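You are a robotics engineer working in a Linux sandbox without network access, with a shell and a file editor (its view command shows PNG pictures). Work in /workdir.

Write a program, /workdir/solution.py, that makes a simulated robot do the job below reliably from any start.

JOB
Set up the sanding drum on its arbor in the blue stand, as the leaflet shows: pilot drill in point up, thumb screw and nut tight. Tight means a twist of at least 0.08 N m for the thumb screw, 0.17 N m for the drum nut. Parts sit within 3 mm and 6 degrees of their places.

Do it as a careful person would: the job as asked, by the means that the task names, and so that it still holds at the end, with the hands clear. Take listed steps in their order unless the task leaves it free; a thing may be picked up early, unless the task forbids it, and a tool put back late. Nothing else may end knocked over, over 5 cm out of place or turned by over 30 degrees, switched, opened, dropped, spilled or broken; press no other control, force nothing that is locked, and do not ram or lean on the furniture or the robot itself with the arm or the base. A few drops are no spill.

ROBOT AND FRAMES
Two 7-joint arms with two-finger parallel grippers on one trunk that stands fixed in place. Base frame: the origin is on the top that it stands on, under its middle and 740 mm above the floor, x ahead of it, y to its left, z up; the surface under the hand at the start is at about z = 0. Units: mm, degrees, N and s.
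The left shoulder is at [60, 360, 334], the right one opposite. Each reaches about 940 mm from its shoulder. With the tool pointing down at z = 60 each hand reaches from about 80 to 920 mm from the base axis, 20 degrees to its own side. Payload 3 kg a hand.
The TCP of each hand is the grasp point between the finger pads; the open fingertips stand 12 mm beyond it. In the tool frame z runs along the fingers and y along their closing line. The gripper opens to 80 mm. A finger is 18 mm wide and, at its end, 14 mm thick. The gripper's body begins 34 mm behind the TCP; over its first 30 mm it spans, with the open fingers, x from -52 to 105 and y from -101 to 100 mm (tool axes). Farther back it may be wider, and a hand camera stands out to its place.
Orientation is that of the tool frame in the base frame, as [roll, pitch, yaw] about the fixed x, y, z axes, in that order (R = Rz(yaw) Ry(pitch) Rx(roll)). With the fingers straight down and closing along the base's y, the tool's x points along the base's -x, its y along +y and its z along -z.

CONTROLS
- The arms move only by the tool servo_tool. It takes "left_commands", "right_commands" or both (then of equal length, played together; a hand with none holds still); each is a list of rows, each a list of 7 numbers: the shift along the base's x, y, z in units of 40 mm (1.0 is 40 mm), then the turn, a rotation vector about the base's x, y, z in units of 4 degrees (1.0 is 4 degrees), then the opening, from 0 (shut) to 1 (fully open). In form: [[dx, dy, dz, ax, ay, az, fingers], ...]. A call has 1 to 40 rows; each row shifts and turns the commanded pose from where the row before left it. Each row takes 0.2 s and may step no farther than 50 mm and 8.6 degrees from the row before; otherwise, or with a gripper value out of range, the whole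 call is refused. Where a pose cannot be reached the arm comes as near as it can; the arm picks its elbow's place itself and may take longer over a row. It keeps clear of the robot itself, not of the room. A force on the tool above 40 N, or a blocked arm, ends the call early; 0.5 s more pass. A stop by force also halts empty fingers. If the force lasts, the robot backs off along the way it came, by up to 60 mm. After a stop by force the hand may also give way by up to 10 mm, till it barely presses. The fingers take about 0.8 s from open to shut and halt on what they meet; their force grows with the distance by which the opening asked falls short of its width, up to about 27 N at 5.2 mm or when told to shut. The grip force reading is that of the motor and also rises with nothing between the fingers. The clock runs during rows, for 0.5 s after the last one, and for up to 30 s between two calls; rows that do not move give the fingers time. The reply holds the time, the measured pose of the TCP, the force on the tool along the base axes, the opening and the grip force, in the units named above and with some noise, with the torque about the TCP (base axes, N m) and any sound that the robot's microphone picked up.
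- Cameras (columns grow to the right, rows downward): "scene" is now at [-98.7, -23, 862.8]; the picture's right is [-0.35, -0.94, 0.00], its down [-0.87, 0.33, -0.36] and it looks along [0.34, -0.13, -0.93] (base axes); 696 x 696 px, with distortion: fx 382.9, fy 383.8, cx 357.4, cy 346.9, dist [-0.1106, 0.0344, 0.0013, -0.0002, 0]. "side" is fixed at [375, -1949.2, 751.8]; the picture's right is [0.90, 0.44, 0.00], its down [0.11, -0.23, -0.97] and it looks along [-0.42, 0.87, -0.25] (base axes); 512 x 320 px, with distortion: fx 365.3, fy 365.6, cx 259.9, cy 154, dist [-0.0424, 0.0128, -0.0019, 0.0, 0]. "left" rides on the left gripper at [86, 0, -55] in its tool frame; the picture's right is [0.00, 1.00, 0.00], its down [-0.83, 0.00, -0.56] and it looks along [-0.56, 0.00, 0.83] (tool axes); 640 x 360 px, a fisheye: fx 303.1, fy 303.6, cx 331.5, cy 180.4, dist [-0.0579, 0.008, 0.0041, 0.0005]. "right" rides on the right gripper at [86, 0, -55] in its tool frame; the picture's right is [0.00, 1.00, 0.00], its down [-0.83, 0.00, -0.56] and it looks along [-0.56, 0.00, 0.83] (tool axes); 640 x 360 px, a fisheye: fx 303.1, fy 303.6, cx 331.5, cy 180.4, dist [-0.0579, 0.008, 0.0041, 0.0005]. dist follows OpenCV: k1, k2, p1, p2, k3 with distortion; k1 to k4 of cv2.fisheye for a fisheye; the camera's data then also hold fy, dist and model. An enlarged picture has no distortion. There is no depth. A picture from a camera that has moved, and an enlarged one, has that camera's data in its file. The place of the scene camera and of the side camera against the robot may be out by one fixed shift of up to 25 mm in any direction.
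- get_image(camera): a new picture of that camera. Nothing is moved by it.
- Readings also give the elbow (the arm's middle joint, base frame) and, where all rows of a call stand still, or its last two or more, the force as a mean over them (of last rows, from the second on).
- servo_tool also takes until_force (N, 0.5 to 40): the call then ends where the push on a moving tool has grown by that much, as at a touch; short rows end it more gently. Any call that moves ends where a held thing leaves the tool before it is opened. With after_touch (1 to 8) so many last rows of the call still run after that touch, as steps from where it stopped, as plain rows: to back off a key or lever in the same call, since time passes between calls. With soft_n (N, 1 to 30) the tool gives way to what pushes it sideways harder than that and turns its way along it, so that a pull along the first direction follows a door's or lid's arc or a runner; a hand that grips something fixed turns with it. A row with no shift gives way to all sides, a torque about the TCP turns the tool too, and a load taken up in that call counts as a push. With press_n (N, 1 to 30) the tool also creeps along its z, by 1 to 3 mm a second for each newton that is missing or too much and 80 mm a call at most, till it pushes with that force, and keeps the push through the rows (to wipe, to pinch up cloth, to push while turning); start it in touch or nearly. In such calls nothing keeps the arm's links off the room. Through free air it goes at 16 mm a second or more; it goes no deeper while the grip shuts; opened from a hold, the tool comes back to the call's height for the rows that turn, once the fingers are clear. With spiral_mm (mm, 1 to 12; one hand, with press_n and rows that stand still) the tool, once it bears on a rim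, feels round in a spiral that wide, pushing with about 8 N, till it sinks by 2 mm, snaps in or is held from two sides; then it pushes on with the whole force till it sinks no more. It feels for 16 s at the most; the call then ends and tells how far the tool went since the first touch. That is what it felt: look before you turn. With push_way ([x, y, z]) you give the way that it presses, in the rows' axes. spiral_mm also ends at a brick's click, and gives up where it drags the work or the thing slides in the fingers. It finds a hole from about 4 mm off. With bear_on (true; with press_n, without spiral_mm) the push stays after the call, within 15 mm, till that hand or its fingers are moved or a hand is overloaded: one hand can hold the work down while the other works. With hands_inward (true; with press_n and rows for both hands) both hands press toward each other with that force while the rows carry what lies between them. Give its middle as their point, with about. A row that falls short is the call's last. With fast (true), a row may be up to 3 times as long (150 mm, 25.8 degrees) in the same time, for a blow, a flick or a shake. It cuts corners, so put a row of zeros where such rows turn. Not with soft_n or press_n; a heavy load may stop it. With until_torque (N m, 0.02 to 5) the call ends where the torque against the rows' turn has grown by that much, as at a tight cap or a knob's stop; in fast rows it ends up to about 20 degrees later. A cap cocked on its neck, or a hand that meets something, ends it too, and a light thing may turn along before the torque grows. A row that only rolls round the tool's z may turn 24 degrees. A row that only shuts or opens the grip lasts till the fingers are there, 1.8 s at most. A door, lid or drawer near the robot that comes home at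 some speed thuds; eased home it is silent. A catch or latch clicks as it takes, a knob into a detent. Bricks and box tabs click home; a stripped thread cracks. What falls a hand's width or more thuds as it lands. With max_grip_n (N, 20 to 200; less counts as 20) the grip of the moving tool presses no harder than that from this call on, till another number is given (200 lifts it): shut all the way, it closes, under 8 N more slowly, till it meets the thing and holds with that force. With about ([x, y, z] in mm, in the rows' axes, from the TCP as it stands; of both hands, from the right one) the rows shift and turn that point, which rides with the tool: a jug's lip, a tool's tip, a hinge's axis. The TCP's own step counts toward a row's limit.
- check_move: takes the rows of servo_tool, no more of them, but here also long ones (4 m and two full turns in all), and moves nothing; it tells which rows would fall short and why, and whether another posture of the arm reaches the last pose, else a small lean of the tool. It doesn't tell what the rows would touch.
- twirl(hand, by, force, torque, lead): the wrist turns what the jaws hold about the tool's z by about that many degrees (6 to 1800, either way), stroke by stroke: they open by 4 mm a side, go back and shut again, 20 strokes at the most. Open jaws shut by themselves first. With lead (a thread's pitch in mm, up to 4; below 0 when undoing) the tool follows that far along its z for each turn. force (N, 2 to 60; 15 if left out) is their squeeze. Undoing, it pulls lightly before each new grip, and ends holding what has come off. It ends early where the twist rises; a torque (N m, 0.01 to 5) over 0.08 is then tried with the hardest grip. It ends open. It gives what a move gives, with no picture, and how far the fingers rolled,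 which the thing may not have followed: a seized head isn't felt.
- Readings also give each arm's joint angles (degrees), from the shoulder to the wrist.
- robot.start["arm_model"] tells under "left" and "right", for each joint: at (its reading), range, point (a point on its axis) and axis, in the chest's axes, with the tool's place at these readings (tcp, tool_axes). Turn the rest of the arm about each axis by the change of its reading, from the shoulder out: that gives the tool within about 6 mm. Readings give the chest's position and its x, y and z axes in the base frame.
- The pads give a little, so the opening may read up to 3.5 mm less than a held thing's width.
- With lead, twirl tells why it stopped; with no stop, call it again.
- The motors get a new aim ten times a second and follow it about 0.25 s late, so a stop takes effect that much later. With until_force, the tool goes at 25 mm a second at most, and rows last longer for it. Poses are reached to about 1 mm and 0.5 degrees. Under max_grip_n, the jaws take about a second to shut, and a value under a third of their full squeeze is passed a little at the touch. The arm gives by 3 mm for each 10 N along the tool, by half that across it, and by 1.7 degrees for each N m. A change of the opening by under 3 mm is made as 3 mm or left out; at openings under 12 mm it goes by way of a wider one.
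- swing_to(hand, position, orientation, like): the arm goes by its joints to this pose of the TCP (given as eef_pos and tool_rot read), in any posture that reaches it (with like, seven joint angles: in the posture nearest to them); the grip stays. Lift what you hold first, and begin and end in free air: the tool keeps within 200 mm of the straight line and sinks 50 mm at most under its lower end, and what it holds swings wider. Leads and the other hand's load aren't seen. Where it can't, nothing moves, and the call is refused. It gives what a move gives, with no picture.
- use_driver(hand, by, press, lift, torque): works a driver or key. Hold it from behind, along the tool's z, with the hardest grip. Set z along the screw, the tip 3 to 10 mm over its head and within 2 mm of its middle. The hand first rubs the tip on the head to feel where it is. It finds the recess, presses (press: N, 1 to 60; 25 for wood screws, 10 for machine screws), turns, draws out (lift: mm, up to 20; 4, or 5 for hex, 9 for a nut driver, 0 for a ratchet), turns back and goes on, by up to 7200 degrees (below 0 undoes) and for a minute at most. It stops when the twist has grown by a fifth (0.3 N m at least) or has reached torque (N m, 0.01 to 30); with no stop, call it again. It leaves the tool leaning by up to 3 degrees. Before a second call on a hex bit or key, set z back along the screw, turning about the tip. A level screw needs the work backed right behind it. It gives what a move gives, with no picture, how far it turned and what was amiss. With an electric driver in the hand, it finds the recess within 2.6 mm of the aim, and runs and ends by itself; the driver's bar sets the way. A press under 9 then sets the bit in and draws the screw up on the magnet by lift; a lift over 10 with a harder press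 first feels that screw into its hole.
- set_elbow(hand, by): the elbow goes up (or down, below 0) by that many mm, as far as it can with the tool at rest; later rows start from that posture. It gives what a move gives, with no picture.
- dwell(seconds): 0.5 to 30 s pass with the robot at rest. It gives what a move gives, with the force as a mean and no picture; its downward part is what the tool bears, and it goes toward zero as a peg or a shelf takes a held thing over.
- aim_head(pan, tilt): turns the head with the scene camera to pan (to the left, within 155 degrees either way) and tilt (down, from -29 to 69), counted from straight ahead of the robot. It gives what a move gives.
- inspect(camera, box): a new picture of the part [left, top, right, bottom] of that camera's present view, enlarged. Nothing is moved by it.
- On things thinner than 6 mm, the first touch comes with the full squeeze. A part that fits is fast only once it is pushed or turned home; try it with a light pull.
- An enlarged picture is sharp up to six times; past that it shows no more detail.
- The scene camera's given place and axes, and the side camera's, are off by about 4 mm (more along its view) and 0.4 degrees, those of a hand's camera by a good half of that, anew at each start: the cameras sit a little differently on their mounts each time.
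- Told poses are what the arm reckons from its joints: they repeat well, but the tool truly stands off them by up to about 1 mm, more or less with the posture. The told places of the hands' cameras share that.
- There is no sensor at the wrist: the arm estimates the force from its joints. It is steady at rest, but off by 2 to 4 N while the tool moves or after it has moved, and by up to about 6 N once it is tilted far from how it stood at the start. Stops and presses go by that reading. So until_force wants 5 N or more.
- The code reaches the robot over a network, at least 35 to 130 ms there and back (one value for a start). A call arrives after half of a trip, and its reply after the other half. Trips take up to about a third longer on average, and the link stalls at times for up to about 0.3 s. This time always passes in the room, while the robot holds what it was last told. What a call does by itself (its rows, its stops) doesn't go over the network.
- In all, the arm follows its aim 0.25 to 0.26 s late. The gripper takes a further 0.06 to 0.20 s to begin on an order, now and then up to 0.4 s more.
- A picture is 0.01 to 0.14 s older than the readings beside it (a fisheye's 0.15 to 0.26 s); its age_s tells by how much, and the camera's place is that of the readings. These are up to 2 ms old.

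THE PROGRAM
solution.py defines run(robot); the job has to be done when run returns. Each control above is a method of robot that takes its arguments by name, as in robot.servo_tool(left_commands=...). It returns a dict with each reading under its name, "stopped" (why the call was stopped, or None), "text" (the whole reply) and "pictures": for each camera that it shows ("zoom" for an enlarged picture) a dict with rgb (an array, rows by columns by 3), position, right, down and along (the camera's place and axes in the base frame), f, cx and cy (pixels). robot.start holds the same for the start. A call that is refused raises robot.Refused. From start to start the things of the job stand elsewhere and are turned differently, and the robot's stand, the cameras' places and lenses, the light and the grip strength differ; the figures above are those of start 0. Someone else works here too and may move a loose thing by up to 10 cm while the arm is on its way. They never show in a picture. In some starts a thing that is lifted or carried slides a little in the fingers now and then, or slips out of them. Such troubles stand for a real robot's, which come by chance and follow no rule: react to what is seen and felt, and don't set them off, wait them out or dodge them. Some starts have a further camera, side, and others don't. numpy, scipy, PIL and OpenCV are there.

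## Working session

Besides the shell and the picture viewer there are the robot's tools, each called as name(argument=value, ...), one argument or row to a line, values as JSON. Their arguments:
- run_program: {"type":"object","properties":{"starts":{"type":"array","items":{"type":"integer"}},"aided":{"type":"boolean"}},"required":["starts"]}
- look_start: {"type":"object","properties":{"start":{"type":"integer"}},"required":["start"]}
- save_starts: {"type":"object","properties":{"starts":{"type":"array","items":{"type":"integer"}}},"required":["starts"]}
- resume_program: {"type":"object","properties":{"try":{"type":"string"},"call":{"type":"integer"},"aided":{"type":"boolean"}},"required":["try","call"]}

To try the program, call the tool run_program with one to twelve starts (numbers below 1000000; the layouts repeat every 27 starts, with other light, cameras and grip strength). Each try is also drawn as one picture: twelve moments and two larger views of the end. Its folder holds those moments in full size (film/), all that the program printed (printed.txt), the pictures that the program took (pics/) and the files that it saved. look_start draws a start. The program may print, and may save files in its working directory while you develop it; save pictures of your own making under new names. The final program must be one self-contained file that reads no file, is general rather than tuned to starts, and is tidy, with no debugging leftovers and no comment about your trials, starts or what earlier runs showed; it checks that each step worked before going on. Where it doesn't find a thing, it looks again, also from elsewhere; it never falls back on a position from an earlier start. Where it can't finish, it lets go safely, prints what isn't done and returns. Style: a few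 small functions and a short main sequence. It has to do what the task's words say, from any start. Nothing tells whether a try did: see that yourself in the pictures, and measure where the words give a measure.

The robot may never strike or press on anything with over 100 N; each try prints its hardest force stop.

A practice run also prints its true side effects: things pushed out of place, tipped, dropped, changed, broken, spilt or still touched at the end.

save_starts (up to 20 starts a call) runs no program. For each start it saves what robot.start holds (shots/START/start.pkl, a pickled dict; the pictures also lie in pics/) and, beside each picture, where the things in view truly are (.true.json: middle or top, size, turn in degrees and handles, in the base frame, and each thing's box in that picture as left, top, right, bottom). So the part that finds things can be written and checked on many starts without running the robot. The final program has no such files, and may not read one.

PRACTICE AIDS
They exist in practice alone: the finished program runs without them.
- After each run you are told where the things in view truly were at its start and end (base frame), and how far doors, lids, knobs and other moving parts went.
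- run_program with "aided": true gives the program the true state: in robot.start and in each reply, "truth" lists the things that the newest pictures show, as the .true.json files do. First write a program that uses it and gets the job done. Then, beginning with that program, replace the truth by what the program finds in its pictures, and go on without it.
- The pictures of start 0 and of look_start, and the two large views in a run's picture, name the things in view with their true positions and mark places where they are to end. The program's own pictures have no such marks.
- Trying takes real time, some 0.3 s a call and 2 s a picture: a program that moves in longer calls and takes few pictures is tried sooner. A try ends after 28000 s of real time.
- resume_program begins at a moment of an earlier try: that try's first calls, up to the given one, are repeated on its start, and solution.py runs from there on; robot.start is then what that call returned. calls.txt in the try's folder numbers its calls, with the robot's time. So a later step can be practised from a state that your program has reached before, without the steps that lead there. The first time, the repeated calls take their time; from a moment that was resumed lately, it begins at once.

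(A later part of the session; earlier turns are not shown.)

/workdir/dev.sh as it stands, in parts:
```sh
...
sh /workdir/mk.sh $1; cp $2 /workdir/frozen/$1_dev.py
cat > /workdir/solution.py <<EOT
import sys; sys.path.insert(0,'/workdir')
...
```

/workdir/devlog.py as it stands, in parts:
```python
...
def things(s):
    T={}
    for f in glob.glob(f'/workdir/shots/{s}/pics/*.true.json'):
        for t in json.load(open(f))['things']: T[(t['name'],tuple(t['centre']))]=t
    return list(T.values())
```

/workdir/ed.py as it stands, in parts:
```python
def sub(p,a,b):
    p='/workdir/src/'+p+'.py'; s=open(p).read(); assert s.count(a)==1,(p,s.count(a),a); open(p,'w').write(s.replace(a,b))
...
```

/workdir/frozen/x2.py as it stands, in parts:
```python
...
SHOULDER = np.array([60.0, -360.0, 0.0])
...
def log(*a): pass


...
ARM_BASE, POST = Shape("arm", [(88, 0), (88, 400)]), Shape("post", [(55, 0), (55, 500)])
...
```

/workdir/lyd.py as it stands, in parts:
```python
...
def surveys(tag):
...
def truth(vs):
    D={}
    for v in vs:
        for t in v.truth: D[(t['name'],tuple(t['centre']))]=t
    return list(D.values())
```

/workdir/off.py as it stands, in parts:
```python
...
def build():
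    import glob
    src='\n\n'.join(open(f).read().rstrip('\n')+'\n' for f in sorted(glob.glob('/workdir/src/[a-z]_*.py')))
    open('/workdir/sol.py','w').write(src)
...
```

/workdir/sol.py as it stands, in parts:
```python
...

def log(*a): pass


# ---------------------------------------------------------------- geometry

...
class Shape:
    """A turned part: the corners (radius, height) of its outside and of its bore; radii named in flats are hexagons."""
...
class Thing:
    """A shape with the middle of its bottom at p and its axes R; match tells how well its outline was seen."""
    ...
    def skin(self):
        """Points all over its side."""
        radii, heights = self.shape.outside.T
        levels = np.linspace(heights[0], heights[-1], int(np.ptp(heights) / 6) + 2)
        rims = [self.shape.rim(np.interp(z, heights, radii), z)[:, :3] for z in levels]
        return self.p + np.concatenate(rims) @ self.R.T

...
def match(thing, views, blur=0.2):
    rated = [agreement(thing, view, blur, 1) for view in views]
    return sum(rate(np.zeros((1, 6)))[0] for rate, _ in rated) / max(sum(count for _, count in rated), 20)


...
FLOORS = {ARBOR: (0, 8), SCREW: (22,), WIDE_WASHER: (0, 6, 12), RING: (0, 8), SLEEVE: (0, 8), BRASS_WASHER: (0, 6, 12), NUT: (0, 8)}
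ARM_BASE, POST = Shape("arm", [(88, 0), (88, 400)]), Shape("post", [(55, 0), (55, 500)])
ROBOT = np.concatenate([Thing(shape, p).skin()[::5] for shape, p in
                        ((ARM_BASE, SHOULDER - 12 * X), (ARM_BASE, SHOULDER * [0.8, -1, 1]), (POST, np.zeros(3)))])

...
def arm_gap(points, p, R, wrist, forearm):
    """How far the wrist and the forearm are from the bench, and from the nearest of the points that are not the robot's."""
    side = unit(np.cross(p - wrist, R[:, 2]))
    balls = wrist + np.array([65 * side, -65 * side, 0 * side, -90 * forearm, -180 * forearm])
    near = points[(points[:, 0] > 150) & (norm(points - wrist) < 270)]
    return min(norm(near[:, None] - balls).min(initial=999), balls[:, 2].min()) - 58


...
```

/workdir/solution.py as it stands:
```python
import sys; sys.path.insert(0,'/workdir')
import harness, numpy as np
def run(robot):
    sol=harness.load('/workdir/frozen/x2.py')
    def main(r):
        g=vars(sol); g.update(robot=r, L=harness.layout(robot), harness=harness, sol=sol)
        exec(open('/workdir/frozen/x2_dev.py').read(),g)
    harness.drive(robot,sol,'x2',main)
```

```bash
cd /workdir && cat src/e_*.py
```

```text
# ---------------------------------------------------------------- picking up and putting down

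# For each shape: its width between the pads, and how far above its bottom the fingertips go.
HOLDS = {ARBOR: (16, 90), DRILL: (6, 79), SCREW: (18, 14.6), WIDE_WASHER: (46.8, 0.4), RING: (37.6, 2), SLEEVE: (43, 26),
         BRASS_WASHER: (34, 0.4), NUT: (23.8, 3), FINGERTIPS: (13, 0)}
PAD = np.mgrid[-9:10, 0:1, -6:13].reshape(3, -1).T
YAWS, LEANS = np.arange(0, 360, 10), (0, 10, -10, 20, -20, 25, 30, 35, 40, 45, 50)


def opening_for(shape):
    return HOLDS[shape][0] + 11


def held_at(shape, yaw, lean):
    """The shape in the tool's frame, when the fingers come at it with that yaw and lean."""
    R = down(yaw, lean)
    pad = PAD @ R.T
    lift = HOLDS[shape][1] - pad[:, 2].min()
    touching = pad[pad[:, 2] + lift < shape.height]
    return Thing(shape, np.zeros(3)).within(at_height(-touching.mean(0), lift), R)


def tool_for(held, thing, height=0):
    """The tool's pose that has the held shape so high over the thing's place, along its axis."""
    R = thing.R @ held.R.T
    return thing.at(height) - R @ held.p, R


def hover(held, thing, gap):
    """The pose from which the fingers go down to the thing; close to the arm's base they come along their own line."""
    p, R = tool_for(held, thing)
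    slant = np.interp(norm((p - SHOULDER)[:2]), (200, 260), (1, 0)) * (thing.shape not in IN_BLOCK and thing.p[2] < 20)
    return p + (thing.shape.height - HOLDS[thing.shape][1] + gap) * unit((1 - slant) * thing.R[:, 2] - slant * R[:, 2]), R


def pick_risk(bench, thing, held, points):
    p, R = tool_for(held, thing)
    opening, above = opening_for(thing.shape), hover(held, thing, 42)
    tips, close = hand_boxes(opening)[:1], risk([(p, R), hover(held, thing, 20), above], points, opening)
    if headroom(p, R, tips) < -0.2 or close == np.inf:
        return np.inf
    clutter = max(5 - gaps(bench.low, p, R, tips)[0], 0)
    tried = sum(norm(rotvec(R @ other.T)) < 25 for other in bench.tried)
    return clutter + 4 * tried + max(close, safer_way(above, bench.overhead(*above), points, opening)[1])


def lookout(held, goal, height):
    """A pose beside the goal from which the camera sees it steeply, past the held thing."""
    p, R = tool_for(held, goal, height)
    aside = max(86 * norm(R[:2, 0]) - 55 * R[2, 0] - 35, 28)
    return p - aside * unit(R[:, 0] * [1, 1, 0]) * goal.R[2, 2], R


def place_risks(bench, held, goal, stroke=0):
    """The risk of putting the held shape at the goal, for each way round; stroke is how far it must be free to turn."""
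    points = bench.obstacles(without=bench.assembly() if goal.p[2] > 30 else ())
    risks = [risk([tool_for(held, goal.spun(yaw)), tool_for(held, goal.spun(yaw), 50), lookout(held, goal.spun(yaw), 95)], points,
                  opening_for(held.shape)) for yaw in YAWS]
    return maximum_filter(risks, stroke // 10 + 1, mode="wrap")


def plan_grip(bench, thing, goal, spin_costs=0, stroke=0):
    """The hold that is safest for both picking the thing up and putting it at the goal, or None; and its cost."""
    best, points = (None, np.inf), bench.obstacles(without=[thing])
    for lean in LEANS:
        if abs(lean) / 4 < best[1]:
            places = place_risks(bench.imagine(without=[thing]), held_at(thing.shape, 0, lean), goal, stroke)
            for yaw in range(0, 360, 5):
                held = held_at(thing.shape, yaw, lean)
                askew = (0, 3, 9, np.inf)[abs(yaw % 60 - 30) // 10] if thing.shape is NUT else 0
                cost = abs(lean) / 4 + askew + (np.roll(places, -yaw // 10) + spin_costs).min()
                if cost < best[1]:
                    cost += pick_risk(bench, thing, held, points) + norm(rotvec(tool_for(held, thing)[1] @ bench.hand.R.T)) / 360
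                    best = min(best, (held, cost), key=lambda choice: choice[1])
    log('plan', thing.shape.name, best[1], best[0] and angle_between(best[0].R[:, 2], -Z))
    return best


def examine(bench, thing):
    """Looks closely at a loose thing from two sides and corrects its pose."""
    views = bench.views(thing.at(0.7 * thing.shape.height), 14 + thing.shape.size)
    seen = refit(thing, views)
    log('examined', seen)
    if seen.match < 0.22:
        bench.decoys.append(thing)
        raise Failed(f"the {thing.shape.name} is not where it was seen")
    if (flat := levelled(seen, 1.5, 3)) is not seen:
        seen = fit(flat, views, [0.5, 0.5, 0, 0, 0, 0])
    thing.p, thing.R, thing.match = seen.p, seen.R, seen.match


def take_hold(bench, thing, held):
    """Goes over the thing, looks once more, and shuts the fingers on it."""
    hand, shape = bench.hand, thing.shape
    bench.tried.append(tool_for(held, thing)[1])
    hand.opening = opening_for(shape)
    bench.go(*hover(held, thing, 42))
    bench.follow(line((hand.p, hand.R), hover(held, thing, 20), 15))
    view = hand.look(thing.at(0.7 * shape.height), 12 + shape.size)
    seen = fit(thing, [view], [1, 1, 0, 0, 0, 0], thing.R)
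    log('last look', seen, seen.match / (thing.match + 1e-3), seen.p - thing.p)
    if seen.match < 0.45 * thing.match and thing in bench.loose:
        raise Failed(f"the {shape.name} has moved")
    if norm(seen.p - thing.p) < 2:
        seen.p = (seen.p + thing.p) / 2
    hand.settle(*hover(held, seen, 6))
    to_touch = 2 * (shape.height < 5 and seen.p[2] < 0.1)
    for _ in range(2):
        short = hand.feel_to(*tool_for(held, seen, -to_touch)) - to_touch
        log('short', short)
        if short < 2:
            break
    else:
        raise Failed(f"something is in the fingers' way at the {shape.name}")
    if to_touch or short > 0.7:
        hand.move(hand.p + 0.7 * seen.R[:, 2])
    hand.grip(0, 20 if shape in (RING, SLEEVE) else 200)
    hand.held, hand.seen = seen.within(hand.p, hand.R), None
    hand.held.p[1] = 0
    if shape is NUT and is_square(hand):
        hand.held = hand.held.spun(wrap(bearing(Y @ hand.held.R), 60))
    log('gripped', hand.width, hand.held.p)
    check_hold(hand)


def pick(bench, thing, held):
    hand = bench.hand
    take_hold(bench, thing, held)
    bench.loose.remove(thing)
    hand.origin = hand.held.moved(hand.p, hand.R)
    bench.follow(line((hand.p, hand.R), hover(held, hand.origin, 30), 12))
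    check_grip(hand)


def is_square(hand):
    """Whether the fingers lie flat on what they hold; the nut may be caught by its corners."""
    return hand.width < HOLDS[hand.held.shape][0] + 1.2


def check_grip(hand):
    shape = hand.held.shape
    if not -5 < hand.width - HOLDS[shape][0] < (4.5 if shape is NUT else 1.2):
        hand.held = None
        raise Failed(f"the {shape.name} is not between the fingers")


def check_hold(hand):
    """Looks how the thing sits between the fingers, and takes in any clear change since the last look."""
    check_grip(hand)
    before, shape = hand.seen or hand.held, hand.held.shape
    thing, middle = before.moved(hand.p, hand.R), 0.5 * shape.height
    view = hand.look(hand.held.moved(hand.p, hand.R).at(middle), 12 + shape.size)
    tilt = 0.5 if shape.height > 50 else 2
    near, far = (fit(thing, [view], [doubt, 0.3, 1.5 * doubt, 0.3, tilt * doubt, 0], hand.R) for doubt in (0.6, 2.5))
    seen = (far if far.match > near.match + 0.06 else near).within(hand.p, hand.R)
    shift, angle = seen.at(middle) - before.at(middle), angle_between(seen.R[:, 2], before.R[:, 2])
    change = max(norm(np.cross(shift, unit(before.at(middle) - hand.eye))) / 0.8, angle / (0.7 + tilt))
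    if change > (1 if hand.seen else 2) and shape is not DRILL:
        hand.held = Thing(shape, hand.held.p + seen.p - before.p, seen.R @ before.R.T @ hand.held.R, seen.match)
    if change > 1 or not hand.seen:
        hand.seen = seen
    log('in hand', hand.held.moved(hand.p, hand.R), 'change', change, shift, angle, near.match, far.match, 'w', hand.width, hand)


def gap_to(hand, goal):
    """How far the held thing still is from its goal, along the goal's axis."""
    return (hand.held.moved(hand.p, hand.R).p - goal.p) @ goal.R[:, 2]


def slide_in(hand, goal, height=0, slack=2, twists=()):
    """Brings the held thing down to that height over its goal; where it catches, tries the twists and then a spiral."""
    axis = goal.R[:, 2]
    press = dict(rest=4, press_n=7, push_way=(-axis).tolist())
    hand.feel_to(*tool_for(hand.held, goal, height))
    log('slid', gap_to(hand, goal) - height)
    for angle in (*twists, None):
        caught = gap_to(hand, goal)
        if caught < height + slack:
            break
        if angle:
            hand.move(*tool_for(hand.held, goal.spun(angle), caught), **press)
        else:
            hand.play([], spiral_mm=3, **press)
        if height + slack < gap_to(hand, goal) < caught - 1.5:
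            hand.feel_to(hand.p + (height - gap_to(hand, goal)) * axis)
        log('twisted', angle, gap_to(hand, goal) - height)
    check_grip(hand)
    return gap_to(hand, goal) < height + slack


def let_go(bench):
    """Opens the fingers and draws them back."""
    hand = bench.hand
    held, thing = hand.held, hand.held.moved(hand.p, hand.R)
    hand.grip(opening_for(held.shape))
    hand.held = None
    bench.follow(line((hand.p, hand.R), hover(held, thing, 45), 15))


def free_spot(bench):
    """The clearest place on the bench within easy reach, out of the way of the hand that turns the thumb screw."""
    cells = BENCH[::12, ::12].reshape(-1, 2)
    x, y = (cells - bench.stand.p[:2]).T
    cells = cells[(abs(norm(cells - SHOULDER[:2]) - 430) < 110) & (cells[:, 0] > 150) & ((abs(x) > 140) | (y > 0)) & (np.hypot(x, y) > 190)]
    points = np.concatenate([bench.low, bench.obstacles()])
    near, tall = (cKDTree(some[:, :2]).query(cells)[0] for some in (points, points[points[:, 2] > 50]))
    return at_height(cells[np.minimum(near, 0.4 * tall).argmax()], 0)


def put_down(bench):
    """Stands the held thing on a free spot, or back in the block."""
    hand, shape = bench.hand, bench.hand.held.shape
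    goal = hand.origin if shape in IN_BLOCK else Thing(shape, free_spot(bench))
    goal = goal.spun(YAWS[(place_risks(bench, hand.held, goal) + 0.1 * (YAWS > 0)).argmin()])
    bench.go(*tool_for(hand.held, goal, 45))
    check_hold(hand)
    hand.settle(*tool_for(hand.held, goal, 36 if shape in IN_BLOCK else 15))
    slide_in(hand, goal, -3, 6 if shape in IN_BLOCK else 20)
    let_go(bench)
    bench.loose.append(goal)
    log('put down', goal)


def set_aside(bench, thing):
    examine(bench, thing)
    held, _ = plan_grip(bench, thing, Thing(thing.shape, free_spot(bench)))
    if not held:
        raise Failed(f"the {thing.shape.name} cannot be gripped")
    pick(bench, thing, held)
    put_down(bench)


def is_threaded(bench):
    """Whether the held thing is round the drill or the spindle, so that lifting it might pull the arbor out of the stand."""
    thing = bench.hand.held.moved(bench.hand.p, bench.hand.R)
    return bool(bench.mounted) and thing.shape not in IN_BLOCK and norm((thing.p - bench.stand.p)[:2]) < 8 and thing.p[2] < 195


def back_off(bench):
    """After a mishap: draws the hand back, and puts down what comes with it."""
    hand = bench.hand
    for _ in range(3):
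        with suppress(Failed):
            if hand.held:
                check_grip(hand)
                if is_threaded(bench) or bench.placed and hand.feel_to(hand.p + 60 * (hand.R @ hand.held.R)[:, 2]) > 55:
                    return let_go(bench)
                bench.placed = None
                return put_down(bench)
    hand.grip(max(hand.width + 10, 30))
    hand.held = None
    hand.feel_to(hand.p + 40 * unit(Z * -hand.R[2, 2] - 0.3 * hand.R[:, 2]))
```

```bash
cd /workdir && cat src/f_*.py; cat harness.py
```

```text
# ---------------------------------------------------------------- the job

# The leaflet's steps: each part, and its height over the arbor's lower end.
STEPS = [(ARBOR, 0), (DRILL, 34), (SCREW, 42), (WIDE_WASHER, 58.5), (RING, 61.5), (RING, 73.5), (RING, 85.5), (SLEEVE, 61.5),
         (BRASS_WASHER, 97.5), (NUT, 100.5)]
ARBOR_SEAT, HOLE_HEIGHT, DRILL_POINT = 55, 42, 144
STACKED = WIDE_WASHER, RING, SLEEVE, BRASS_WASHER
TIGHT = {SCREW: 0.08, NUT: 0.17}
STROKE = {SCREW: 40, NUT: 80}


def side_hole(arbor, yaw=0):
    return Thing(SIDE_HOLE, arbor.at(HOLE_HEIGHT), arbor.R @ turn(Z, yaw) @ turn(Y, 90))


def hole_contrast(hole, view):
    """How much brighter the lower half of the ring round the hole is than both the hole and the hub."""
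    if not view.shows(hole.at(13), 60) or abs(wrap(bearing(hole.R[:, 2]) - bearing(view.origin - hole.p))) > 52:
        return np.nan
    angle = np.radians(np.arange(-100, 101, 5))
    arcs = [np.c_[r * np.cos(a), r * np.sin(a), np.sqrt(out ** 2 - (r * np.sin(a)) ** 2)]
            for r, a, out in ((4.1, angle, 13.6), (1.2, angle, 13), (7, 0.7 * angle, 13))]
    points = np.array(arcs)[:, None] + np.outer([-0.7, 0.2, 1.1], X)[:, None]
    u, v = np.moveaxis(view.pixels(hole.p + points @ hole.R.T).round().astype(int), -1, 0)
    ring, core, hub = colours(view.rgb[v, u])[..., 0]
    return np.minimum(ring - [core, hub], 0.45).mean(-1).min(0).max()


def turn_to_hole(bench, arbor, side=None, looks=5):
    """Looks round the arbor for its side hole and turns its x axis there, or else to the side least seen; tells which."""
    views, contrast = [], np.zeros(180)
    while len(views) < looks and contrast.max() < 0.2:
        views.append(bench.view(arbor.at(HOLE_HEIGHT), 28, views, apart=75, slope=35, side=None if views else side))
        seen = fit(arbor, views[-1:], [0.7, 0.7, 0, 0, 0, 0])
        contrast = np.fmax(contrast, [hole_contrast(side_hole(seen, yaw), views[-1]) for yaw in range(0, 360, 2)])
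        log('hole', contrast.max(), wrap(2 * contrast.argmax() + bearing(arbor.R[:, 0])), seen)
    unseen = np.min([abs(wrap(np.arange(0, 360, 2) - bearing((view.origin - arbor.p) @ arbor.R))) for view in views], 0)
    clear = contrast.max() >= 0.2
    arbor.R = arbor.spun(2 * gaussian_filter1d(contrast ** 3 if clear else contrast + unseen / 400, 4, mode="wrap").argmax()).R
    return clear


def goal_of(bench, shape, seat):
    """Where a part belongs, what holds it there, and how far along its axis it is clear of that."""
    if shape is ARBOR:
        return Thing(ARBOR, bench.stand.at(ARBOR_SEAT), bench.stand.R), bench.stand, 36
    spindle = Thing(SPINDLE, at_height(bench.mounted[0].p, ARBOR_SEAT), bench.stand.R)
    if shape is SCREW:
        return Thing(SCREW, side_hole(spindle).at(3), side_hole(spindle).R), side_hole(spindle), 18
    return Thing(shape, spindle.at(seat)), spindle, 86 if shape is DRILL else DRILL_POINT + 4 - seat


def deepest(held, goal, holder):
    """How far over its goal the fingers have to leave a part, so that they stay clear of the stand and the drill's point."""
    if held.shape in (ARBOR, DRILL, SCREW):
        return 2.5 if held.shape is SCREW else -1.5
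    upright = -held.R[2, 2]
    return max(holder.at(DRILL_POINT)[2] - (33 - 3 * np.sqrt(max(1 - upright ** 2, 0)) + held.p[2]) / upright - goal.p[2], 0)


def plan(bench, thing, goal):
    """The best hold for taking the thing to its goal, and its cost."""
    if thing.shape is ARBOR:
        return plan_grip(bench, thing, goal, np.where(YAWS % 60, np.inf, 8 * (YAWS > 0)))
    return plan_grip(bench, thing, goal, stroke=STROKE.get(thing.shape, 0))


def clear_the_stand(bench):
    """Sets aside the parts that would be hard to get at with the arbor and the drill in the stand."""
    for thing in [thing for thing in bench.loose if thing.shape not in (ARBOR, *IN_BLOCK)]:
        later = bench.imagine(without=[other for other in bench.loose if other is not thing])
        later.mounted = [Thing(DRUM, bench.stand.at(ARBOR_SEAT))]
        cost = plan(later, thing, Thing(thing.shape, bench.stand.at(160)))[1]
        if cost > 13 and cost > 5 + plan_grip(bench, thing, Thing(thing.shape, free_spot(bench)))[1] and thing in bench.loose:
            set_aside(bench, uncover(bench, thing))


def covers(bench, thing):
    return [other for other in bench.loose if other.at(other.shape.height)[2] > thing.at(thing.shape.height)[2] - 3
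            and other is not thing and norm((other.p - thing.p)[:2]) < other.shape.radius + thing.shape.radius - 4]


def uncover(bench, thing):
    for cover in covers(bench, thing):
        set_aside(bench, cover)
    return thing


def choose(bench, goal):
    """The loose part for the goal that lies freest; if there is none, it may be under another, or at the goal already."""
    if bench.all(goal.shape):
        return uncover(bench, min(bench.all(goal.shape), key=lambda one: len(covers(bench, one)) - one.match))
    for thing in [thing for thing in bench.loose if thing.shape.height < 5 < thing.p[2] and goal.shape.height < 15]:
        set_aside(bench, thing)
    bench.decoys, bench.placed = [], goal
    raise Failed(f"no {goal.shape.name} was found")


def make_room(bench, thing, goal):
    """Sets aside the part that keeps the hand from the thing or its goal, or else the thing itself, for a better hold."""
    others = [other for other in bench.loose if other is not thing and other.shape not in IN_BLOCK]
    for other in sorted(others, key=lambda one: min(norm(one.p - thing.p), norm(one.p - goal.p))):
        if plan(bench.imagine(without=[other]), thing, goal)[0]:
            return set_aside(bench, other)
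    set_aside(bench, max(others, key=lambda one: one.shape.height) if thing.shape in IN_BLOCK else thing)


def fetch(bench, goal):
    """Picks up the part that belongs at the goal, and returns the goal turned to suit the hand."""
    for _ in range(3):
        thing = choose(bench, goal)
        if thing.p[2] < 40:
            examine(bench, thing)
            if goal.shape is ARBOR:
                bench.hole_seen = turn_to_hole(bench, thing)
        held, _ = plan(bench, thing, goal)
        if held:
            pick(bench, thing, held)
            risks = place_risks(bench, bench.hand.held, goal, STROKE.get(goal.shape, 0))
            risks = np.minimum(risks, 99) + (np.where(YAWS % 60, np.inf, 8 * (YAWS > 0)) if goal.shape is ARBOR else 0)
            log('place risks', risks.min(), YAWS[risks.argmin()], (risks < 99).sum())
            if risks.min() < 99 and is_square(bench.hand):
                return goal.spun(YAWS[risks.argmin()])
            put_down(bench)
        else:
            make_room(bench, thing, goal)
    raise Failed(f"there is no room to take the {goal.shape.name} to its place")


def aim(bench, goal, holder, height):
    """Lines the held thing up so high over its goal, going by a last look at it and at the holder; returns the true goal."""
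    hand = bench.hand
    bench.go(*lookout(hand.held, goal, height + 8))
    check_hold(hand)
    seen = fit(holder, [hand.look(holder.at(holder.shape.height), 12 + holder.shape.radius)], [1.2, 1.2, 0, 0, 0, 0], holder.R)
    log('holder', seen, seen.p - holder.p)
    if seen.match > 0.18:
        goal = goal.moved(seen.p - holder.p)
    hand.move(*tool_for(hand.held, goal, height + 8), rest=0)
    hand.settle(*tool_for(hand.held, goal, height))
    return goal


def put_in(bench, place, holder, clear):
    """Fetches a part and slides it to its place, with a new aim if it catches early; returns the goal as the hand sees it."""
    hand, shape, goal = bench.hand, place.shape, fetch(bench, place)
    twists = [sign * angle for angle in range(5, 31, 5) for sign in (1, -1) if shape is ARBOR]
    for _ in range(3):
        aimed = aim(bench, goal, holder, clear)
        bench.placed = place
        if shape in (*STACKED, NUT):
            mouth = tool_for(hand.held, aimed, (shape.height if shape is SLEEVE else holder.at(SPINDLE.height)[2] - goal.p[2]) + 2)
            if hand.feel_to(*mouth) < 2:
                hand.settle(*mouth)
        if slide_in(hand, aimed, deepest(hand.held, aimed, holder), {ARBOR: 4, DRILL: 5, SCREW: 4, NUT: 9}.get(shape, 6), twists):
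            return aimed
        if is_threaded(bench):
            break
        hand.feel_to(hand.p + (clear - gap_to(hand, aimed)) * aimed.R[:, 2])
        bench.placed = None
    raise Failed(f"the {shape.name} does not go into its place")


def press_down(bench, holder):
    """Pushes a part that has caught on the spindle down with both fingertips."""
    hand, goal = bench.hand, Thing(FINGERTIPS, holder.at(90))
    costs = np.array([place_risks(bench, held_at(FINGERTIPS, 0, lean), goal) + abs(lean) / 4 for lean in LEANS])
    lean, yaw = np.unravel_index(costs.argmin(), costs.shape)
    tips, goal = held_at(FINGERTIPS, 0, LEANS[lean]), goal.spun(YAWS[yaw])
    hand.opening = opening_for(FINGERTIPS)
    bench.go(*tool_for(tips, goal, 75))
    hand.settle(*tool_for(tips, goal, 60))
    for force in (8, 20):
        short = hand.feel_to(*tool_for(tips, goal, deepest(tips, goal, holder)), force=force)
        log('pressed', short)
    hand.move(*tool_for(tips, goal, 75), step=15)


def take_again(bench, goal, holder):
    """Takes hold of a part that is on its way into place, and pushes it on; returns the goal turned to suit the hand."""
    caught = bench.placed
    height = max((caught.p - goal.p) @ goal.R[:, 2], deepest(held_at(goal.shape, 0, 0), goal, holder))
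    thing = Thing(goal.shape, goal.at(height), goal.R @ turn(Z, bearing(caught.R[:, 0] @ goal.R)), caught.match)
    held, _ = plan_grip(bench.imagine(without=bench.assembly()), thing, thing, np.where(YAWS, np.inf, 0), STROKE.get(goal.shape, 0))
    if not held:
        raise Failed(f"the {goal.shape.name} cannot be gripped again")
    take_hold(bench, thing, held)
    goal = Thing(goal.shape, goal.p, (bench.hand.R @ bench.hand.held.R))
    slide_in(bench.hand, goal, deepest(bench.hand.held, goal, holder), 9)
    return goal


def screw_home(bench, goal, lowest):
    """Turns the held thing clockwise, stroke by stroke and pushing lightly, until its twist measures tight.

    The knob then slips between the pads, and the nut's corners force them apart, which takes twice the twist that it needs."""
    hand, shape, height = bench.hand, goal.shape, gap_to(bench.hand, goal)
    free = place_risks(bench, hand.held, goal) < 9
    back, forth = (10 * sign * max(np.argmin([*np.roll(free, -(sign < 0))[::sign][:10], False]) - 1, 3) for sign in (1, -1))

    def arc(first, last, height):
        angles = np.linspace(first, last, int(abs(last - first) / 7.5) + 2)
        return [tool_for(hand.held, goal.spun(angle), height) for angle in angles]
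    bench.follow(arc(0, back, height))
    start, twists = back, [0, 0, 0]
    for stroke in range(70):
        end = forth + 10 * (stroke % 4 if shape is NUT else 0)
        poses = arc(start, end, height)
        ease = [tool_for(hand.held, goal.spun(end + angle), height) for angle in (4, 2.5, 1.5, 0.7, 0)]
        if hand.play([0, *arc(start, end + 7, height - 1.5), *ease], start=poses[0], rest=0, max_grip_n=40):
            hand.grip(opening_for(shape) - 3)
            hand.settle(*poses[0])
            continue
        loaded, width = hand.torque, hand.width
        hand.grip(opening_for(shape) - 3)
        twists.append((loaded - hand.torque) @ goal.R[:, 2])
        log('stroke', stroke, start, end, 'twist', twists[-1], width, hand.held.moved(hand.p, hand.R).p - goal.p)
        if np.mean(twists[-4:]) > 1.3 * TIGHT[shape] or shape is NUT and width > HOLDS[NUT][0] + 1.4:
            return True
        start = end + max((back - end) // 60, 1) * 60 if shape is NUT else back
        height = max(height - 0.5, lowest)
        bench.follow(arc(end, start, height), start=poses[-1], rest=0)
    raise Failed(f"the {shape.name} does not get tight")


def look_for(bench, goal, clear):
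    """Looks from two sides for the part at its goal or on its way there; None if it is not there."""
    shape, axis = goal.shape, goal.R[:, 2]
    if shape is DRILL:
        thing, heights = Thing(DRILL_END, goal.p), np.zeros(1)
    else:
        thing, heights = goal, np.arange(-14 if shape is RING else -4, clear, 0.5)
    middle = thing.at(min(heights.mean(), 15) + thing.shape.outside[:, 1].mean())
    views = bench.views(middle, 18 + thing.shape.size, slope=35)
    tries = []
    for one in [thing.spun(angle) for angle in (range(0, 60, 10) if shape is NUT else [0])]:
        rating = sum(agreement(one, view, 0.4, 1)[0](np.pad(np.outer(heights, axis), [(0, 0), (0, 3)])) for view in views)
        tries.append((rating.max(), one.moved(heights[rating.argmax()] * axis)))
    seen = fit(max(tries, key=lambda one: one[0])[1], views, [0.7, 0.7, 0.7 * (shape is not DRILL), 0.7, 0.7, 3 * (shape is NUT)], goal.R)
    log('confirm', seen, (seen.p - goal.p) @ goal.R)
    if seen.match > 0.18 and (seen.p - goal.p) @ axis > -2.5:
        return seen


def faces_right(bench, arbor):
    """Whether the seated arbor's side hole faces the hand that is to turn the thumb screw."""
    clear = turn_to_hole(bench, arbor, bench.stand.R[:, 0], 1 if bench.hole_seen else 5)
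    turned = 60 * round(bearing(arbor.R[:, 0] @ bench.stand.R) / 60) * (clear or not bench.hole_seen)
    arbor.R, bench.hole_seen = bench.stand.R @ turn(Z, turned), clear or bench.hole_seen
    return turned == 0


def is_home(thing, place, holder):
    """Whether a part is in its place, or so far down the spindle that the next ones will push it there."""
    sunk = thing.shape in STACKED and thing.at(thing.shape.height)[2] < holder.at(102)[2]
    return sunk or (thing.p - place.p) @ place.R[:, 2] < 2


def mount(bench, shape, seat):
    """One step of the leaflet, checked by looking, and tried anew after each mishap."""
    place, holder, clear = goal_of(bench, shape, seat)
    bench.tried, lost, tight = [], False, False
    for _ in range(14):
        try:
            if bench.placed:
                bench.placed = look_for(bench, place, clear)
                lost = not bench.placed
            if bench.placed and is_home(bench.placed, place, holder) and (tight or shape not in TIGHT):
                if shape is not ARBOR or faces_right(bench, bench.placed):
                    bench.mounted, bench.placed = [*bench.mounted, bench.placed], None
                    return
                bench.loose, bench.placed = [*bench.loose, bench.placed], None
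            if lost:
                bench.survey()
                lost = False
            if bench.placed and shape in STACKED:
                press_down(bench, holder)
                continue
            goal = take_again(bench, place, holder) if bench.placed else put_in(bench, place, holder, clear)
            tight = shape in TIGHT and screw_home(bench, goal, deepest(bench.hand.held, goal, holder))
            let_go(bench)
        except Failed as failure:
            print("Trying again:", failure)
            back_off(bench)
            lost = not bench.placed
    raise Failed(f"the {shape.name} could not be mounted")


def centre_arbor(bench):
    """Tightening the nut leaves the arbor at one end of its play in the socket; a grip on the thumb screw turns it back."""
    hand, held, goal = bench.hand, held_at(SCREW, 0, 0), goal_of(bench, SCREW, 0)[0]
    for _ in range(3):
        take_hold(bench, goal, held)
        hand.settle(*tool_for(held, goal))
        let_go(bench)
        seen = fit(goal, [hand.look(goal.at(19), 24)], [0, 1, 0.3, 0, 0, 0], goal.R)
        log('centred', seen, (seen.p - goal.p) @ goal.R)
        if abs((seen.p - goal.p) @ goal.R[:, 1]) < 1.2:
            return
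    raise Failed("the arbor stands askew in its socket")


def park_left(robot):
    """Takes the left hand out of the right one's way."""
    p, R = pose_in(robot.start, "left")
    robot.servo_tool(left_commands=rows_through([(p, R), *line((p, R), (np.array([400.0, 330, 400]), R))], FULL_OPENING))
    swing(robot, "left", np.array([130.0, 800, 400]), down(80), [-80, -10, 0, 125, 0, 65, 0])


def run(robot):
    park_left(robot)
    bench = Bench(Hand(robot))
    try:
        bench.hand.move(np.array([400, bench.hand.p[1], 380]))
        bench.survey()
        for _ in range(4):
            try:
                clear_the_stand(bench)
                break
            except Failed as failure:
                print("Trying again:", failure)
                back_off(bench)
                bench.survey()
        for shape, seat in STEPS:
            mount(bench, shape, seat)
        centre_arbor(bench)
        print("The sanding drum is set up.")
    except Failed as failure:
        back_off(bench)
        print(f"Stopped: {failure}. Not done:", ", ".join(shape.name for shape, _ in STEPS[len(bench.mounted):]))
    with suppress(Failed):
        bench.go(*bench.overhead(np.array([400, -450, 0]), down(0)))
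"dev only: runs sol.py with logging to /workdir/logs/<id>.txt and views to .pkl"
import sys,time,pickle,os,traceback,glob,importlib.util
import numpy as np,cv2
np.set_printoptions(precision=2,suppress=True,linewidth=250)
def layout(robot):
    for f in glob.glob('/workdir/shots/*/start.pkl'):
        d=pickle.load(open(f,'rb'))
        if np.abs(np.array(d['right_eef_pos'])-robot.start['right_eef_pos']).max()<3 and np.abs(np.array(d['left_eef_pos'])-robot.start['left_eef_pos']).max()<3:
            return int(f.split('/')[-2])
    return 'x%d'%robot.start['right_eef_pos'][0]
def load(path):
    spec=importlib.util.spec_from_file_location('sol',path); sol=importlib.util.module_from_spec(spec); sys.modules['sol']=sol; spec.loader.exec_module(sol); return sol
def drive(robot,sol,tag,main=None):
    os.makedirs('/workdir/logs',exist_ok=True)
    base=f'/workdir/logs/{tag}_{layout(robot)}'
    while os.path.exists(base+'.txt'): base+='b'
    out=open(base+'.txt','w',buffering=1); pk=open(base+'.pkl','wb'); S=dict(t=0,n=0,truth=[],calls=0,reply=None); t0=time.time()
    class R:
        def __getattr__(s,k):
            f=getattr(robot,k)
            if k in('start','Refused'): return f
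            def g(**kw):
                S['calls']+=1; r=f(**kw)
                if r.get('truth'): S['truth']=r['truth']
                return r
            return g
    def fmt(x):
        if isinstance(x,sol.Thing):
            c=x.at(x.shape.height/2); s=f"<{x.shape.name.split()[-1]} {x.p.round(1)} t{x.tilt:.1f} m{x.match:.2f}"
            T=[t for t in S['truth'] if t['name']==x.shape.name or x.shape.name in('spindle','side hole') and t['name']=='sanding arbor']
            if x.shape.name=='pilot drill': c=x.at(55)
            if x.shape.name=='side hole': c=x.p+[0,0,13]
            if T:
                t=min(T,key=lambda t:np.linalg.norm(c-t['centre'])); s+=f" err{(c-t['centre']).round(1)} T(t{t['tilt']} y{t['yaw']:.0f})"
            return s+'>'
        if isinstance(x,sol.Hand):
            T=[t for t in S['truth'] if x.held and t['name']==x.held.shape.name]
            if not T: return '-'
            t=min(T,key=lambda t:np.linalg.norm(x.p-t['centre'])); return f"TRUE{((t['centre']-x.p)@x.R).round(1)}"
        if isinstance(x,(float,np.floating)): return f'{x:.2f}'
        if isinstance(x,(list,tuple)): return '['+' '.join(fmt(y) for y in x)+']'
        return str(x)
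    def log(*a):
        if a[0]=='reply': S['t']=a[1]['t']; S['reply']=a[1]; return
        if a[0]=='view':
            v=a[1]; v.n=S['n']; S['n']+=1
            pickle.dump(('view',dict(v.__dict__,rgb=cv2.imencode('.jpg',v.rgb[...,::-1],[1,97])[1],truth=S['truth'],p=S['reply']['right_eef_pos'])),pk); pk.flush(); return
        if a[0] in('stopped','short','slid'): a=a+('F',np.array(S['reply']['right_wrist_force']),'M',np.array(S['reply']['right_ft_torque']))
        if a[0]=='short' and len(a)>6: a=a+(S['reply']['right_joint angles'],)
        out.write(f"{S['t']:.0f}s c{S['calls']} v{S['n']-1} "+' '.join(fmt(x) for x in a)+'\n')
        th=[(x.shape.name,x.p,x.R) for x in a if isinstance(x,sol.Thing)]
        if th: pickle.dump(('things',a[0],S['n']-1,th),pk); pk.flush()
    checkpoint(sol,S,base); sol.log=log; sol.print=lambda *a:(log('PRINT',*a),print(*a))
    try: (main or sol.run)(R())
    except BaseException: out.write(traceback.format_exc()); print(traceback.format_exc()[-300:])
    if S['truth']: log('FINAL',[f"{t['name'].split()[-1]}{t['centre']}" for t in S['truth'] if t['name'].split()[-1] in 'arbor drill screw washer ring sleeve nut'.split()])
    log('END real',round(time.time()-t0),'cpu',round(time.process_time())); print(base)
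def checkpoint(sol,S,base):
    "wrap the steps so that the bench is pickled before each"
    def wrap(name):
        f=getattr(sol,name)
        def g(bench,*a,**k):
            r,bench.hand.robot,l,bench.lanes=bench.hand.robot,None,bench.lanes,None
            pickle.dump(bench,open(f"{base}_c{S['calls']}.state",'wb')); bench.hand.robot,bench.lanes=r,l
            sol.log('STEP',name,*[getattr(x,'name',x) for x in a if not callable(x)]); return f(bench,*a,**k)
        setattr(sol,name,g)
    sol.save=lambda bench:None
    for n in ('mount','clear_the_stand','save'): wrap(n)
def restore(robot,sol,path):
    class U(pickle.Unpickler):
        pass
    bench=pickle.load(open(path,'rb')); bench.hand.robot=robot
    shapes={s.name:s for s in vars(sol).values() if isinstance(s,sol.Shape)}
    for t in bench.loose+bench.mounted+bench.decoys+[bench.stand]: t.shape=sol.DRILL if t in bench.loose and t.shape.name=='pilot drill' else shapes[t.shape.name]
    bench.lanes=sol.cycle([(320,-675),(390,-585),(360,-625)]); bench.hand.origin=None; bench.__dict__.setdefault('hole_seen',False)
    bench.hand.note(robot.dwell(seconds=0.5)); return bench
```

```bash
cd /workdir && cat lyd.py ed.py st.py off.py /tmp/drop.py summ.py lg.sh vw.py; ls logs | grep d2
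```

```text
"surveys with dropped things"
from st import *
import glob,re
def surveys(tag):
    V,T=logged(tag); b=state(sorted(glob.glob(f'/workdir/logs/{tag}_c*.state'),key=lambda f:int(re.findall(r'_c(\d+)',f)[-1]))[0].split('/')[-1][:-6])
    ns=[n for n in sorted(V) if abs(V[n].p[2]-375)<12 and V[n].rgb.shape[0]>0 and abs(V[n].tool[2,2]+.985)<.005 and abs(V[n].tool[1,0])>.95]
    out=[]
    for k in range(0,len(ns)-11,12):
        vs=[V[n] for n in ns[k:k+12]]
        for v in vs: v.correct(b.hand.mount)
        out.append(vs)
    return b,out
def truth(vs):
    D={}
    for v in vs:
        for t in v.truth: D[(t['name'],tuple(t['centre']))]=t
    return list(D.values())
def sub(p,a,b):
    p='/workdir/src/'+p+'.py'; s=open(p).read(); assert s.count(a)==1,(p,s.count(a),a); open(p,'w').write(s.replace(a,b))
def fn(p,name,new,indent=''):
    "replace a whole function"
    import re
    p='/workdir/src/'+p+'.py'; s=open(p).read()
    m=re.search(r'^'+indent+r'def '+name+r'\(.*?(?=^'+indent+r'(?:def |class |@|# ---)|^\S|\Z)' if indent else r'^def '+name+r'\(.*?\n(?=^\S|\Z)',s,re.S|re.M); assert m,name
    tail='\n'*(len(m.group(0))-len(m.group(0).rstrip('\n')))
    open(p,'w').write(s[:m.start()]+(new.strip('\n')+tail if new else '')+s[m.end():])
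"offline: load a bench checkpoint"
from off import *
import sol,sys
sys.modules['sol']=sol
def state(name):
    b=pickle.load(open(f'/workdir/logs/{name}.state','rb')); shapes={s.name:s for s in vars(sol).values() if isinstance(s,Shape)}
    for t in b.loose+b.mounted+b.decoys+[b.stand]: t.shape=DRILL if t in b.loose and t.shape.name=='pilot drill' else shapes[t.shape.name]
    return b
def why(b,t,n=3):
    P=b.obstacles([t]); rows=[]; sh=t.shape; o=opening_for(sh); B=hand_boxes(o)
    for lean in LEANS:
        for yaw in range(0,360,5):
            h=held_at(sh,yaw,lean); p,R=tool_for(h,t); g=gaps(P,p,R,B)+[8,8,0,0,0]; w,f,j=posture(p,R); r=np.r_[g,headroom(p,R,B[2:])+5,arm_gap(P,p,R,w,f)]
            rows.append((min(r.min()-8.5,(170.5-j[3])*3,j[5]-5,(145-abs(j[6]+45)),10*(headroom(p,R,B[:1])+.2)),lean,yaw,r.round(),np.round(j),round(headroom(p,R,B[:1]),1),h))
    rows.sort(key=lambda r:-r[0]); print(sh.name,t.p,round(t.tilt,1),'n>0',sum(r[0]>0 for r in rows))
    for r in rows[:n]: print('   ',round(r[0],1),*r[1:-1],round(pick_risk(b,t,r[-1],P),1))
"dev only: load recorded views"
import sys; sys.path.insert(0,'/workdir'); sys.path.insert(0,'/workdir/src')
import pickle,cv2,numpy as np,importlib,time
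from mont import mont
import devlog
np.set_printoptions(precision=2,suppress=True,linewidth=200)
def build():
    import glob
    src='\n\n'.join(open(f).read().rstrip('\n')+'\n' for f in sorted(glob.glob('/workdir/src/[a-z]_*.py')))
    open('/workdir/sol.py','w').write(src)
if __name__=='__main__' or sys.argv[0].endswith('.py') and 'robot_link' not in sys.argv[0]: build()
from sol import *
def mk(d):
    a=d['told_axes']
    v=View(dict(f=d['f'],cx=d['middle'][0],cy=d['middle'][1],position=d['told_origin'],right=a[:,0],down=a[:,1],along=a[:,2],rgb=cv2.imdecode(d['rgb'],1)),d['tool'],np.zeros(6))
    for k in ('name','P','p','tag'):
        if k in d: setattr(v,k,d[k])
    return v
def load(s,pre='d1'):
    D=pickle.load(open(f'/workdir/data/{pre}_{s}.pkl','rb'))
    for k in ('survey','cal','close'):
        if k in D: D[k]=[mk(d) for d in D[k]]
    D['T']=devlog.things(s); return D
STARTS=[1,3,4,6,8,10,11,14,15]
def bgr(v): return np.ascontiguousarray(v.rgb[...,::-1])
def draw(v,things,size=None,zoom=1,gamma=0.8):
    im=(255*(bgr(v)/255.)**gamma).astype(np.uint8)
    if zoom!=1: im=cv2.resize(im,None,fx=zoom,fy=zoom,interpolation=cv2.INTER_CUBIC)
    for t in things:
        P,_=t.shape.outline((v.origin-t.p)@t.R)
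        for u in (v.pixels(t.p+P@t.R.T)+.5)*zoom-.5: cv2.circle(im,(int(round(u[0]*16)),int(round(u[1]*16))),16,(0,255,0),-1,cv2.LINE_AA,4)
    if size:
        t=things[0]; u=v.pixels(t.at(t.shape.height*.7))*zoom; im=cv2.getRectSubPix(im,(size,size),(float(u[0]),float(u[1])))
    return im
def tr(D,name): return [np.array(t['centre'],float) for t in D['T'] if t['name']==name]
def calib(D,verbose=False):
    S=tr(D,'pilot drill')[0]*[1,1,0]+[50,-195,0]
    for v in D['cal']: v.correct(np.zeros(6))
    ts=[fit(Thing(STAND,S,turn(Z,-90)),[v],[3,3,3,0,0,2]) for v in D['cal']]
    m,p=camera_mount(D['cal'],ts); res=[]
    for v,t in zip(D['cal'],ts):
        q=(t.at(85)-v.origin)@v.axes; v.correct(m); e=v.origin+v.axes@q-p-85*Z; s=unit(p+85*Z-v.origin)
        res.append((e@s,norm(e-(e@s)*s),t.match))
    for k in ('survey','close'):
        for v in D.get(k,[]): v.correct(m)
    D['mount']=m; D['stand']=p; res=np.array(res)
    if verbose: print(D['s'],m,(p-S)[:2],'range',res[:,0],'lat',res[:,1].max().round(2),'m',res[:,2].min().round(2))
SHAPES={s.name:s for s in globals().values() if isinstance(s,Shape)}
def logged(name):
    V={}; T=[]
    with open(f'/workdir/logs/{name}.pkl','rb') as f:
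        while True:
            try: r=pickle.load(f)
            except Exception: break
            if r[0]=='view':
                d=r[1]; v=View.__new__(View); v.__dict__.update(d); v.rgb=np.ascontiguousarray(cv2.imdecode(d['rgb'],1)[...,::-1]); v.fields={}; V[d['n']]=v
            else: T.append((r[1],r[2],[Thing(SHAPES[n],p,R) for n,p,R in r[3]]))
    return V,T
rng=np.random.default_rng(L if isinstance(L,int) else 0)
park_left(robot); bench=Bench(Hand(robot)); hand=bench.hand
hand.move(np.array([400,hand.p[1],380])); bench.survey(); save(bench)
for shape in (NUT,RING,SLEEVE,ARBOR,DRILL,SCREW):
    try:
        thing=bench.all(shape)[0]; examine(bench,thing); spot=free_spot(bench)
        held,_=plan_grip(bench,thing,Thing(shape,spot)); pick(bench,thing,held)
        goal=Thing(shape,spot); goal=goal.spun(YAWS[place_risks(bench,hand.held,goal).argmin()])
        p,R=tool_for(hand.held,goal,rng.uniform(90,230)); v=turn(Z,rng.uniform(0,360))@X*rng.uniform(10,30)
        bench.go(p-2*v,R)
        rows=rows_through([(hand.p+k*v,R) for k in range(6)],50)
        hand.note(robot.servo_tool(right_commands=rows)); hand.opening=50; hand.held=None
        r=robot.dwell(seconds=2); hand.note(r); log('dropped',shape.name,spot,p[2],r['text'][-80:].replace('\n',' '))
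        bench.low=np.r_[bench.low,[spot]]; bench.loose.append(Thing(RING,spot))
    except Failed as e:
        log('PRINT',shape.name,e); back_off(bench)
bench.loose=[]
bench.survey(); save(bench); log('SURVEYED'); bench.survey(); save(bench)
"python3 summ.py TAG: one short block per log"
import sys,glob,re
for f in sorted(glob.glob(f'/workdir/logs/{sys.argv[1]}_*.txt'),key=lambda f:(len(f),f)):
    L=open(f).read().split('\n'); out=[]; step='-'
    for i,l in enumerate(L):
        w=l.split()
        if len(w)<4: continue
        if w[3]=='STEP': step=''.join(x[:3] for x in w[5:] if not x[0].isdigit()) or 'clr'
        if w[3]=='PRINT' and 'set up' not in l: out.append(f"{w[0]} {w[1]} {w[2]} [{step}] "+re.sub(r'stopped in |\(right hand\)|the force on the tool|Trying again: |\(the readings.*|\(hand on.*','',' '.join(w[4:]))[:90])
        if w[3]=='put': out.append(f"{w[0]} [{step}] put down {w[5][1:]}")
        if l.startswith('Traceback'): out.append('CRASH '+' | '.join(x.strip() for x in L[i:] if x.startswith('  File') or x[:1].isalpha())[-260:])
    n=sum(' stroke ' in l for l in L)
    print(f.split('/')[-1][:-4],'DONE' if any('set up' in l for l in L) else 'NOT DONE',[l for l in L if l][-1][:60] if 'END' not in L[-2] else L[-2].split()[0],f"strokes {n} spirals {sum('twisted None' in l for l in L)} refused {sum('REFUSED' in l for l in L)}")
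    for o in out[:int(sys.argv[2]) if len(sys.argv)>2 else 8]: print('    ',o)
# usage: sh lg.sh LOG [extra grep -v pattern]
grep -v "found\|swing\|^ *[~^]*$\|^    \|${2:-zzzz}" /workdir/logs/$1.txt | sed 's/stopped stopped in row/stop/; s/ (right hand)//; s/the force on the tool//; s/  */ /g' | cut -c1-${W:-170}
# python3 vw.py LOG cols width n n n... : views with the things logged at them
from off import *
V,T=logged(sys.argv[1]); ims=[]; ns=[]
for a in sys.argv[4:]:
    ns+=range(int(a.split('-')[0]),int(a.split('-')[-1])+1)
for n in ns:
    th=[t for k,m,ts in T for t in ts if m==n or (m==n+1 and k in('examined','confirm'))]
    ims.append(draw(V[n],th))
mont(ims,'v/a.png',int(sys.argv[2]),int(sys.argv[3]),labels=[str(n) for n in ns])
d2_0.pkl
d2_0.txt
d2_0_c201.state
d2_0_c223.state
d2_0_c43.state
d2_12.pkl
d2_12.txt
d2_12_c206.state
d2_12_c43.state
d2_15.pkl
d2_15.txt
d2_15_c187.state
d2_15_c209.state
d2_15_c43.state
d2_2.pkl
d2_2.txt
d2_2_c192.state
d2_2_c214.state
d2_2_c43.state
d2_5.pkl
d2_5.txt
d2_5_c189.state
d2_5_c211.state
d2_5_c43.state
d2_8.pkl
d2_8.txt
d2_8_c187.state
d2_8_c43.state
```

```bash
cd /workdir && cp -r src src_c4 && cat > build.py <<'EOF'
"python3 build.py: the self-contained solution.py, without the development log lines"
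import glob,re,ast,subprocess
src='\n\n'.join(open(f).read().rstrip('\n')+'\n' for f in sorted(glob.glob('/workdir/src/[a-z]_*.py')))
src=src.replace('def log(*a): pass\n\n\n','')
src=''.join(l for l in src.splitlines(True) if not re.match(r'\s*log\(',l))
ast.parse(src); assert 'log(' not in src.replace('np.log(','')
open('/workdir/solution.py','w').write(src); open('/workdir/final.py','w').write(src)
print(len(src.splitlines()),'lines'); subprocess.run('python3 -m pyflakes /workdir/solution.py',shell=True)
EOF
cat > /tmp/e.py <<'EOF'
from ed import *
sub('d_bench','''ARM_BASE, POST = Shape("arm", [(88, 0), (88, 400)]), Shape("post", [(55, 0), (55, 500)])
ROBOT = np.concatenate([Thing(shape, p).skin()[::5] for shape, p in
                        ((ARM_BASE, SHOULDER - 12 * X), (ARM_BASE, SHOULDER * [0.8, -1, 1]), (POST, np.zeros(3)))])''',
'''ROBOT = np.concatenate([Thing(Shape("right arm", [(88, 0), (88, 400)]), SHOULDER - 12 * X).skin()[::5],
                        Thing(Shape("left arm", [(88, 0), (88, 200), (140, 250), (140, 650)]), SHOULDER * [0.8, -1, 1]).skin()[::5],
                        Thing(Shape("post", [(55, 0), (55, 500)]), np.zeros(3)).skin()[::5]])''')
sub('d_bench','''from the nearest of the points that are not the robot's."""''','''from the nearest of the points that are not on their own arm."""''')
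sub('d_bench','points[(points[:, 0] > 150) &','points[(points[:, :2].max(1) > 150) &')
EOF
PYTHONPATH=. python3 /tmp/e.py && python3 build.py; python3 - <<'EOF'
import sys; sys.argv=['x.py']; sys.path.insert(0,'/workdir')
from lyd import *
import json
# spread of parts relative to the stand in the shown layouts
R=[]
for s in range(17):
    T=devlog.things(s); d=[t for t in T if t['name']=='pilot drill']
    if not d: continue
    S=np.array(d[0]['centre'])[:2]+[50,-195]
    P=np.array([t['centre'][:2] for t in T if t['name'] in SHAPES and t['name']!='stand'])
    print(s,S.round(),'rel x',(P[:,0]-S[0]).min().round(),(P[:,0]-S[0]).max().round(),'rel y',(P[:,1]-S[1]).min().round(),(P[:,1]-S[1]).max().round())
for L in (0,2,5,8,12,15):
    b,S=surveys(f'd2_{L}')
    print(L,len(S),[(t['name'].split()[-1],np.round(t['centre']).astype(int).tolist(),t['tilt'],round(t['yaw'])) for t in truth(S[-1]) if t['name'] in SHAPES and t['tilt']>25])
EOF
```

```text
1315 lines
0 [ 355. -135.] rel x -196.0 85.0 rel y -262.0 258.0
1 [305. -85.] rel x -124.0 139.0 rel y -139.0 287.0
2 [ 355. -135.] rel x -199.0 94.0 rel y -156.0 271.0
3 [ 355. -335.] rel x -260.0 190.0 rel y -270.0 294.0
4 [305. -85.] rel x -190.0 80.0 rel y -222.0 225.0
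5 [ 355. -135.] rel x -207.0 135.0 rel y -243.0 272.0
6 [ 355. -335.] rel x -275.0 107.0 rel y -176.0 270.0
7 [ 255. -185.] rel x -118.0 134.0 rel y -252.0 281.0
8 [355. -85.] rel x -172.0 269.0 rel y -269.0 253.0
9 [305. -85.] rel x -92.0 173.0 rel y -234.0 324.0
10 [255. -85.] rel x -192.0 99.0 rel y -121.0 216.0
11 [ 305. -385.] rel x -136.0 103.0 rel y -242.0 278.0
12 [305. -85.] rel x -139.0 137.0 rel y -213.0 206.0
13 [ 355. -335.] rel x -187.0 184.0 rel y -291.0 231.0
14 [305. -85.] rel x -152.0 161.0 rel y -218.0 208.0
15 [ 355. -135.] rel x -91.0 148.0 rel y -265.0 245.0
16 [355. -85.] rel x -129.0 146.0 rel y -253.0 284.0
0 3 [('drill', [221, 56, 3], 90, -112), ('ring', [156, -11, 6], 180, 54), ('screw', [233, 94, 12], 180, 125)]
2 3 [('drill', [170, -73, 3], 90, -29), ('ring', [176, 124, 6], 180, -47), ('screw', [273, 58, 12], 109, 98)]
5 3 [('arbor', [299, -50, 16], 82, -9), ('drill', [51, 105, 3], 90, 94), ('screw', [244, 24, 9], 90, 100)]
8 3 [('arbor', [83, -25, 16], 82, 167), ('drill', [163, -17, 11], 82, -19), ('washer', [408, -261, 10], 31, -75), ('screw', [244, 55, 7], 64, 78)]
12 3 [('arbor', [117, 61, 16], 82, -173), ('drill', [123, -33, 3], 90, -82), ('ring', [166, 151, 14], 33, -53), ('screw', [175, 81, 9], 90, 70)]
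15 3 [('drill', [217, 79, 3], 90, 35), ('screw', [163, 42, 12], 180, 103)]
python3.13: No module named pyflakes
```

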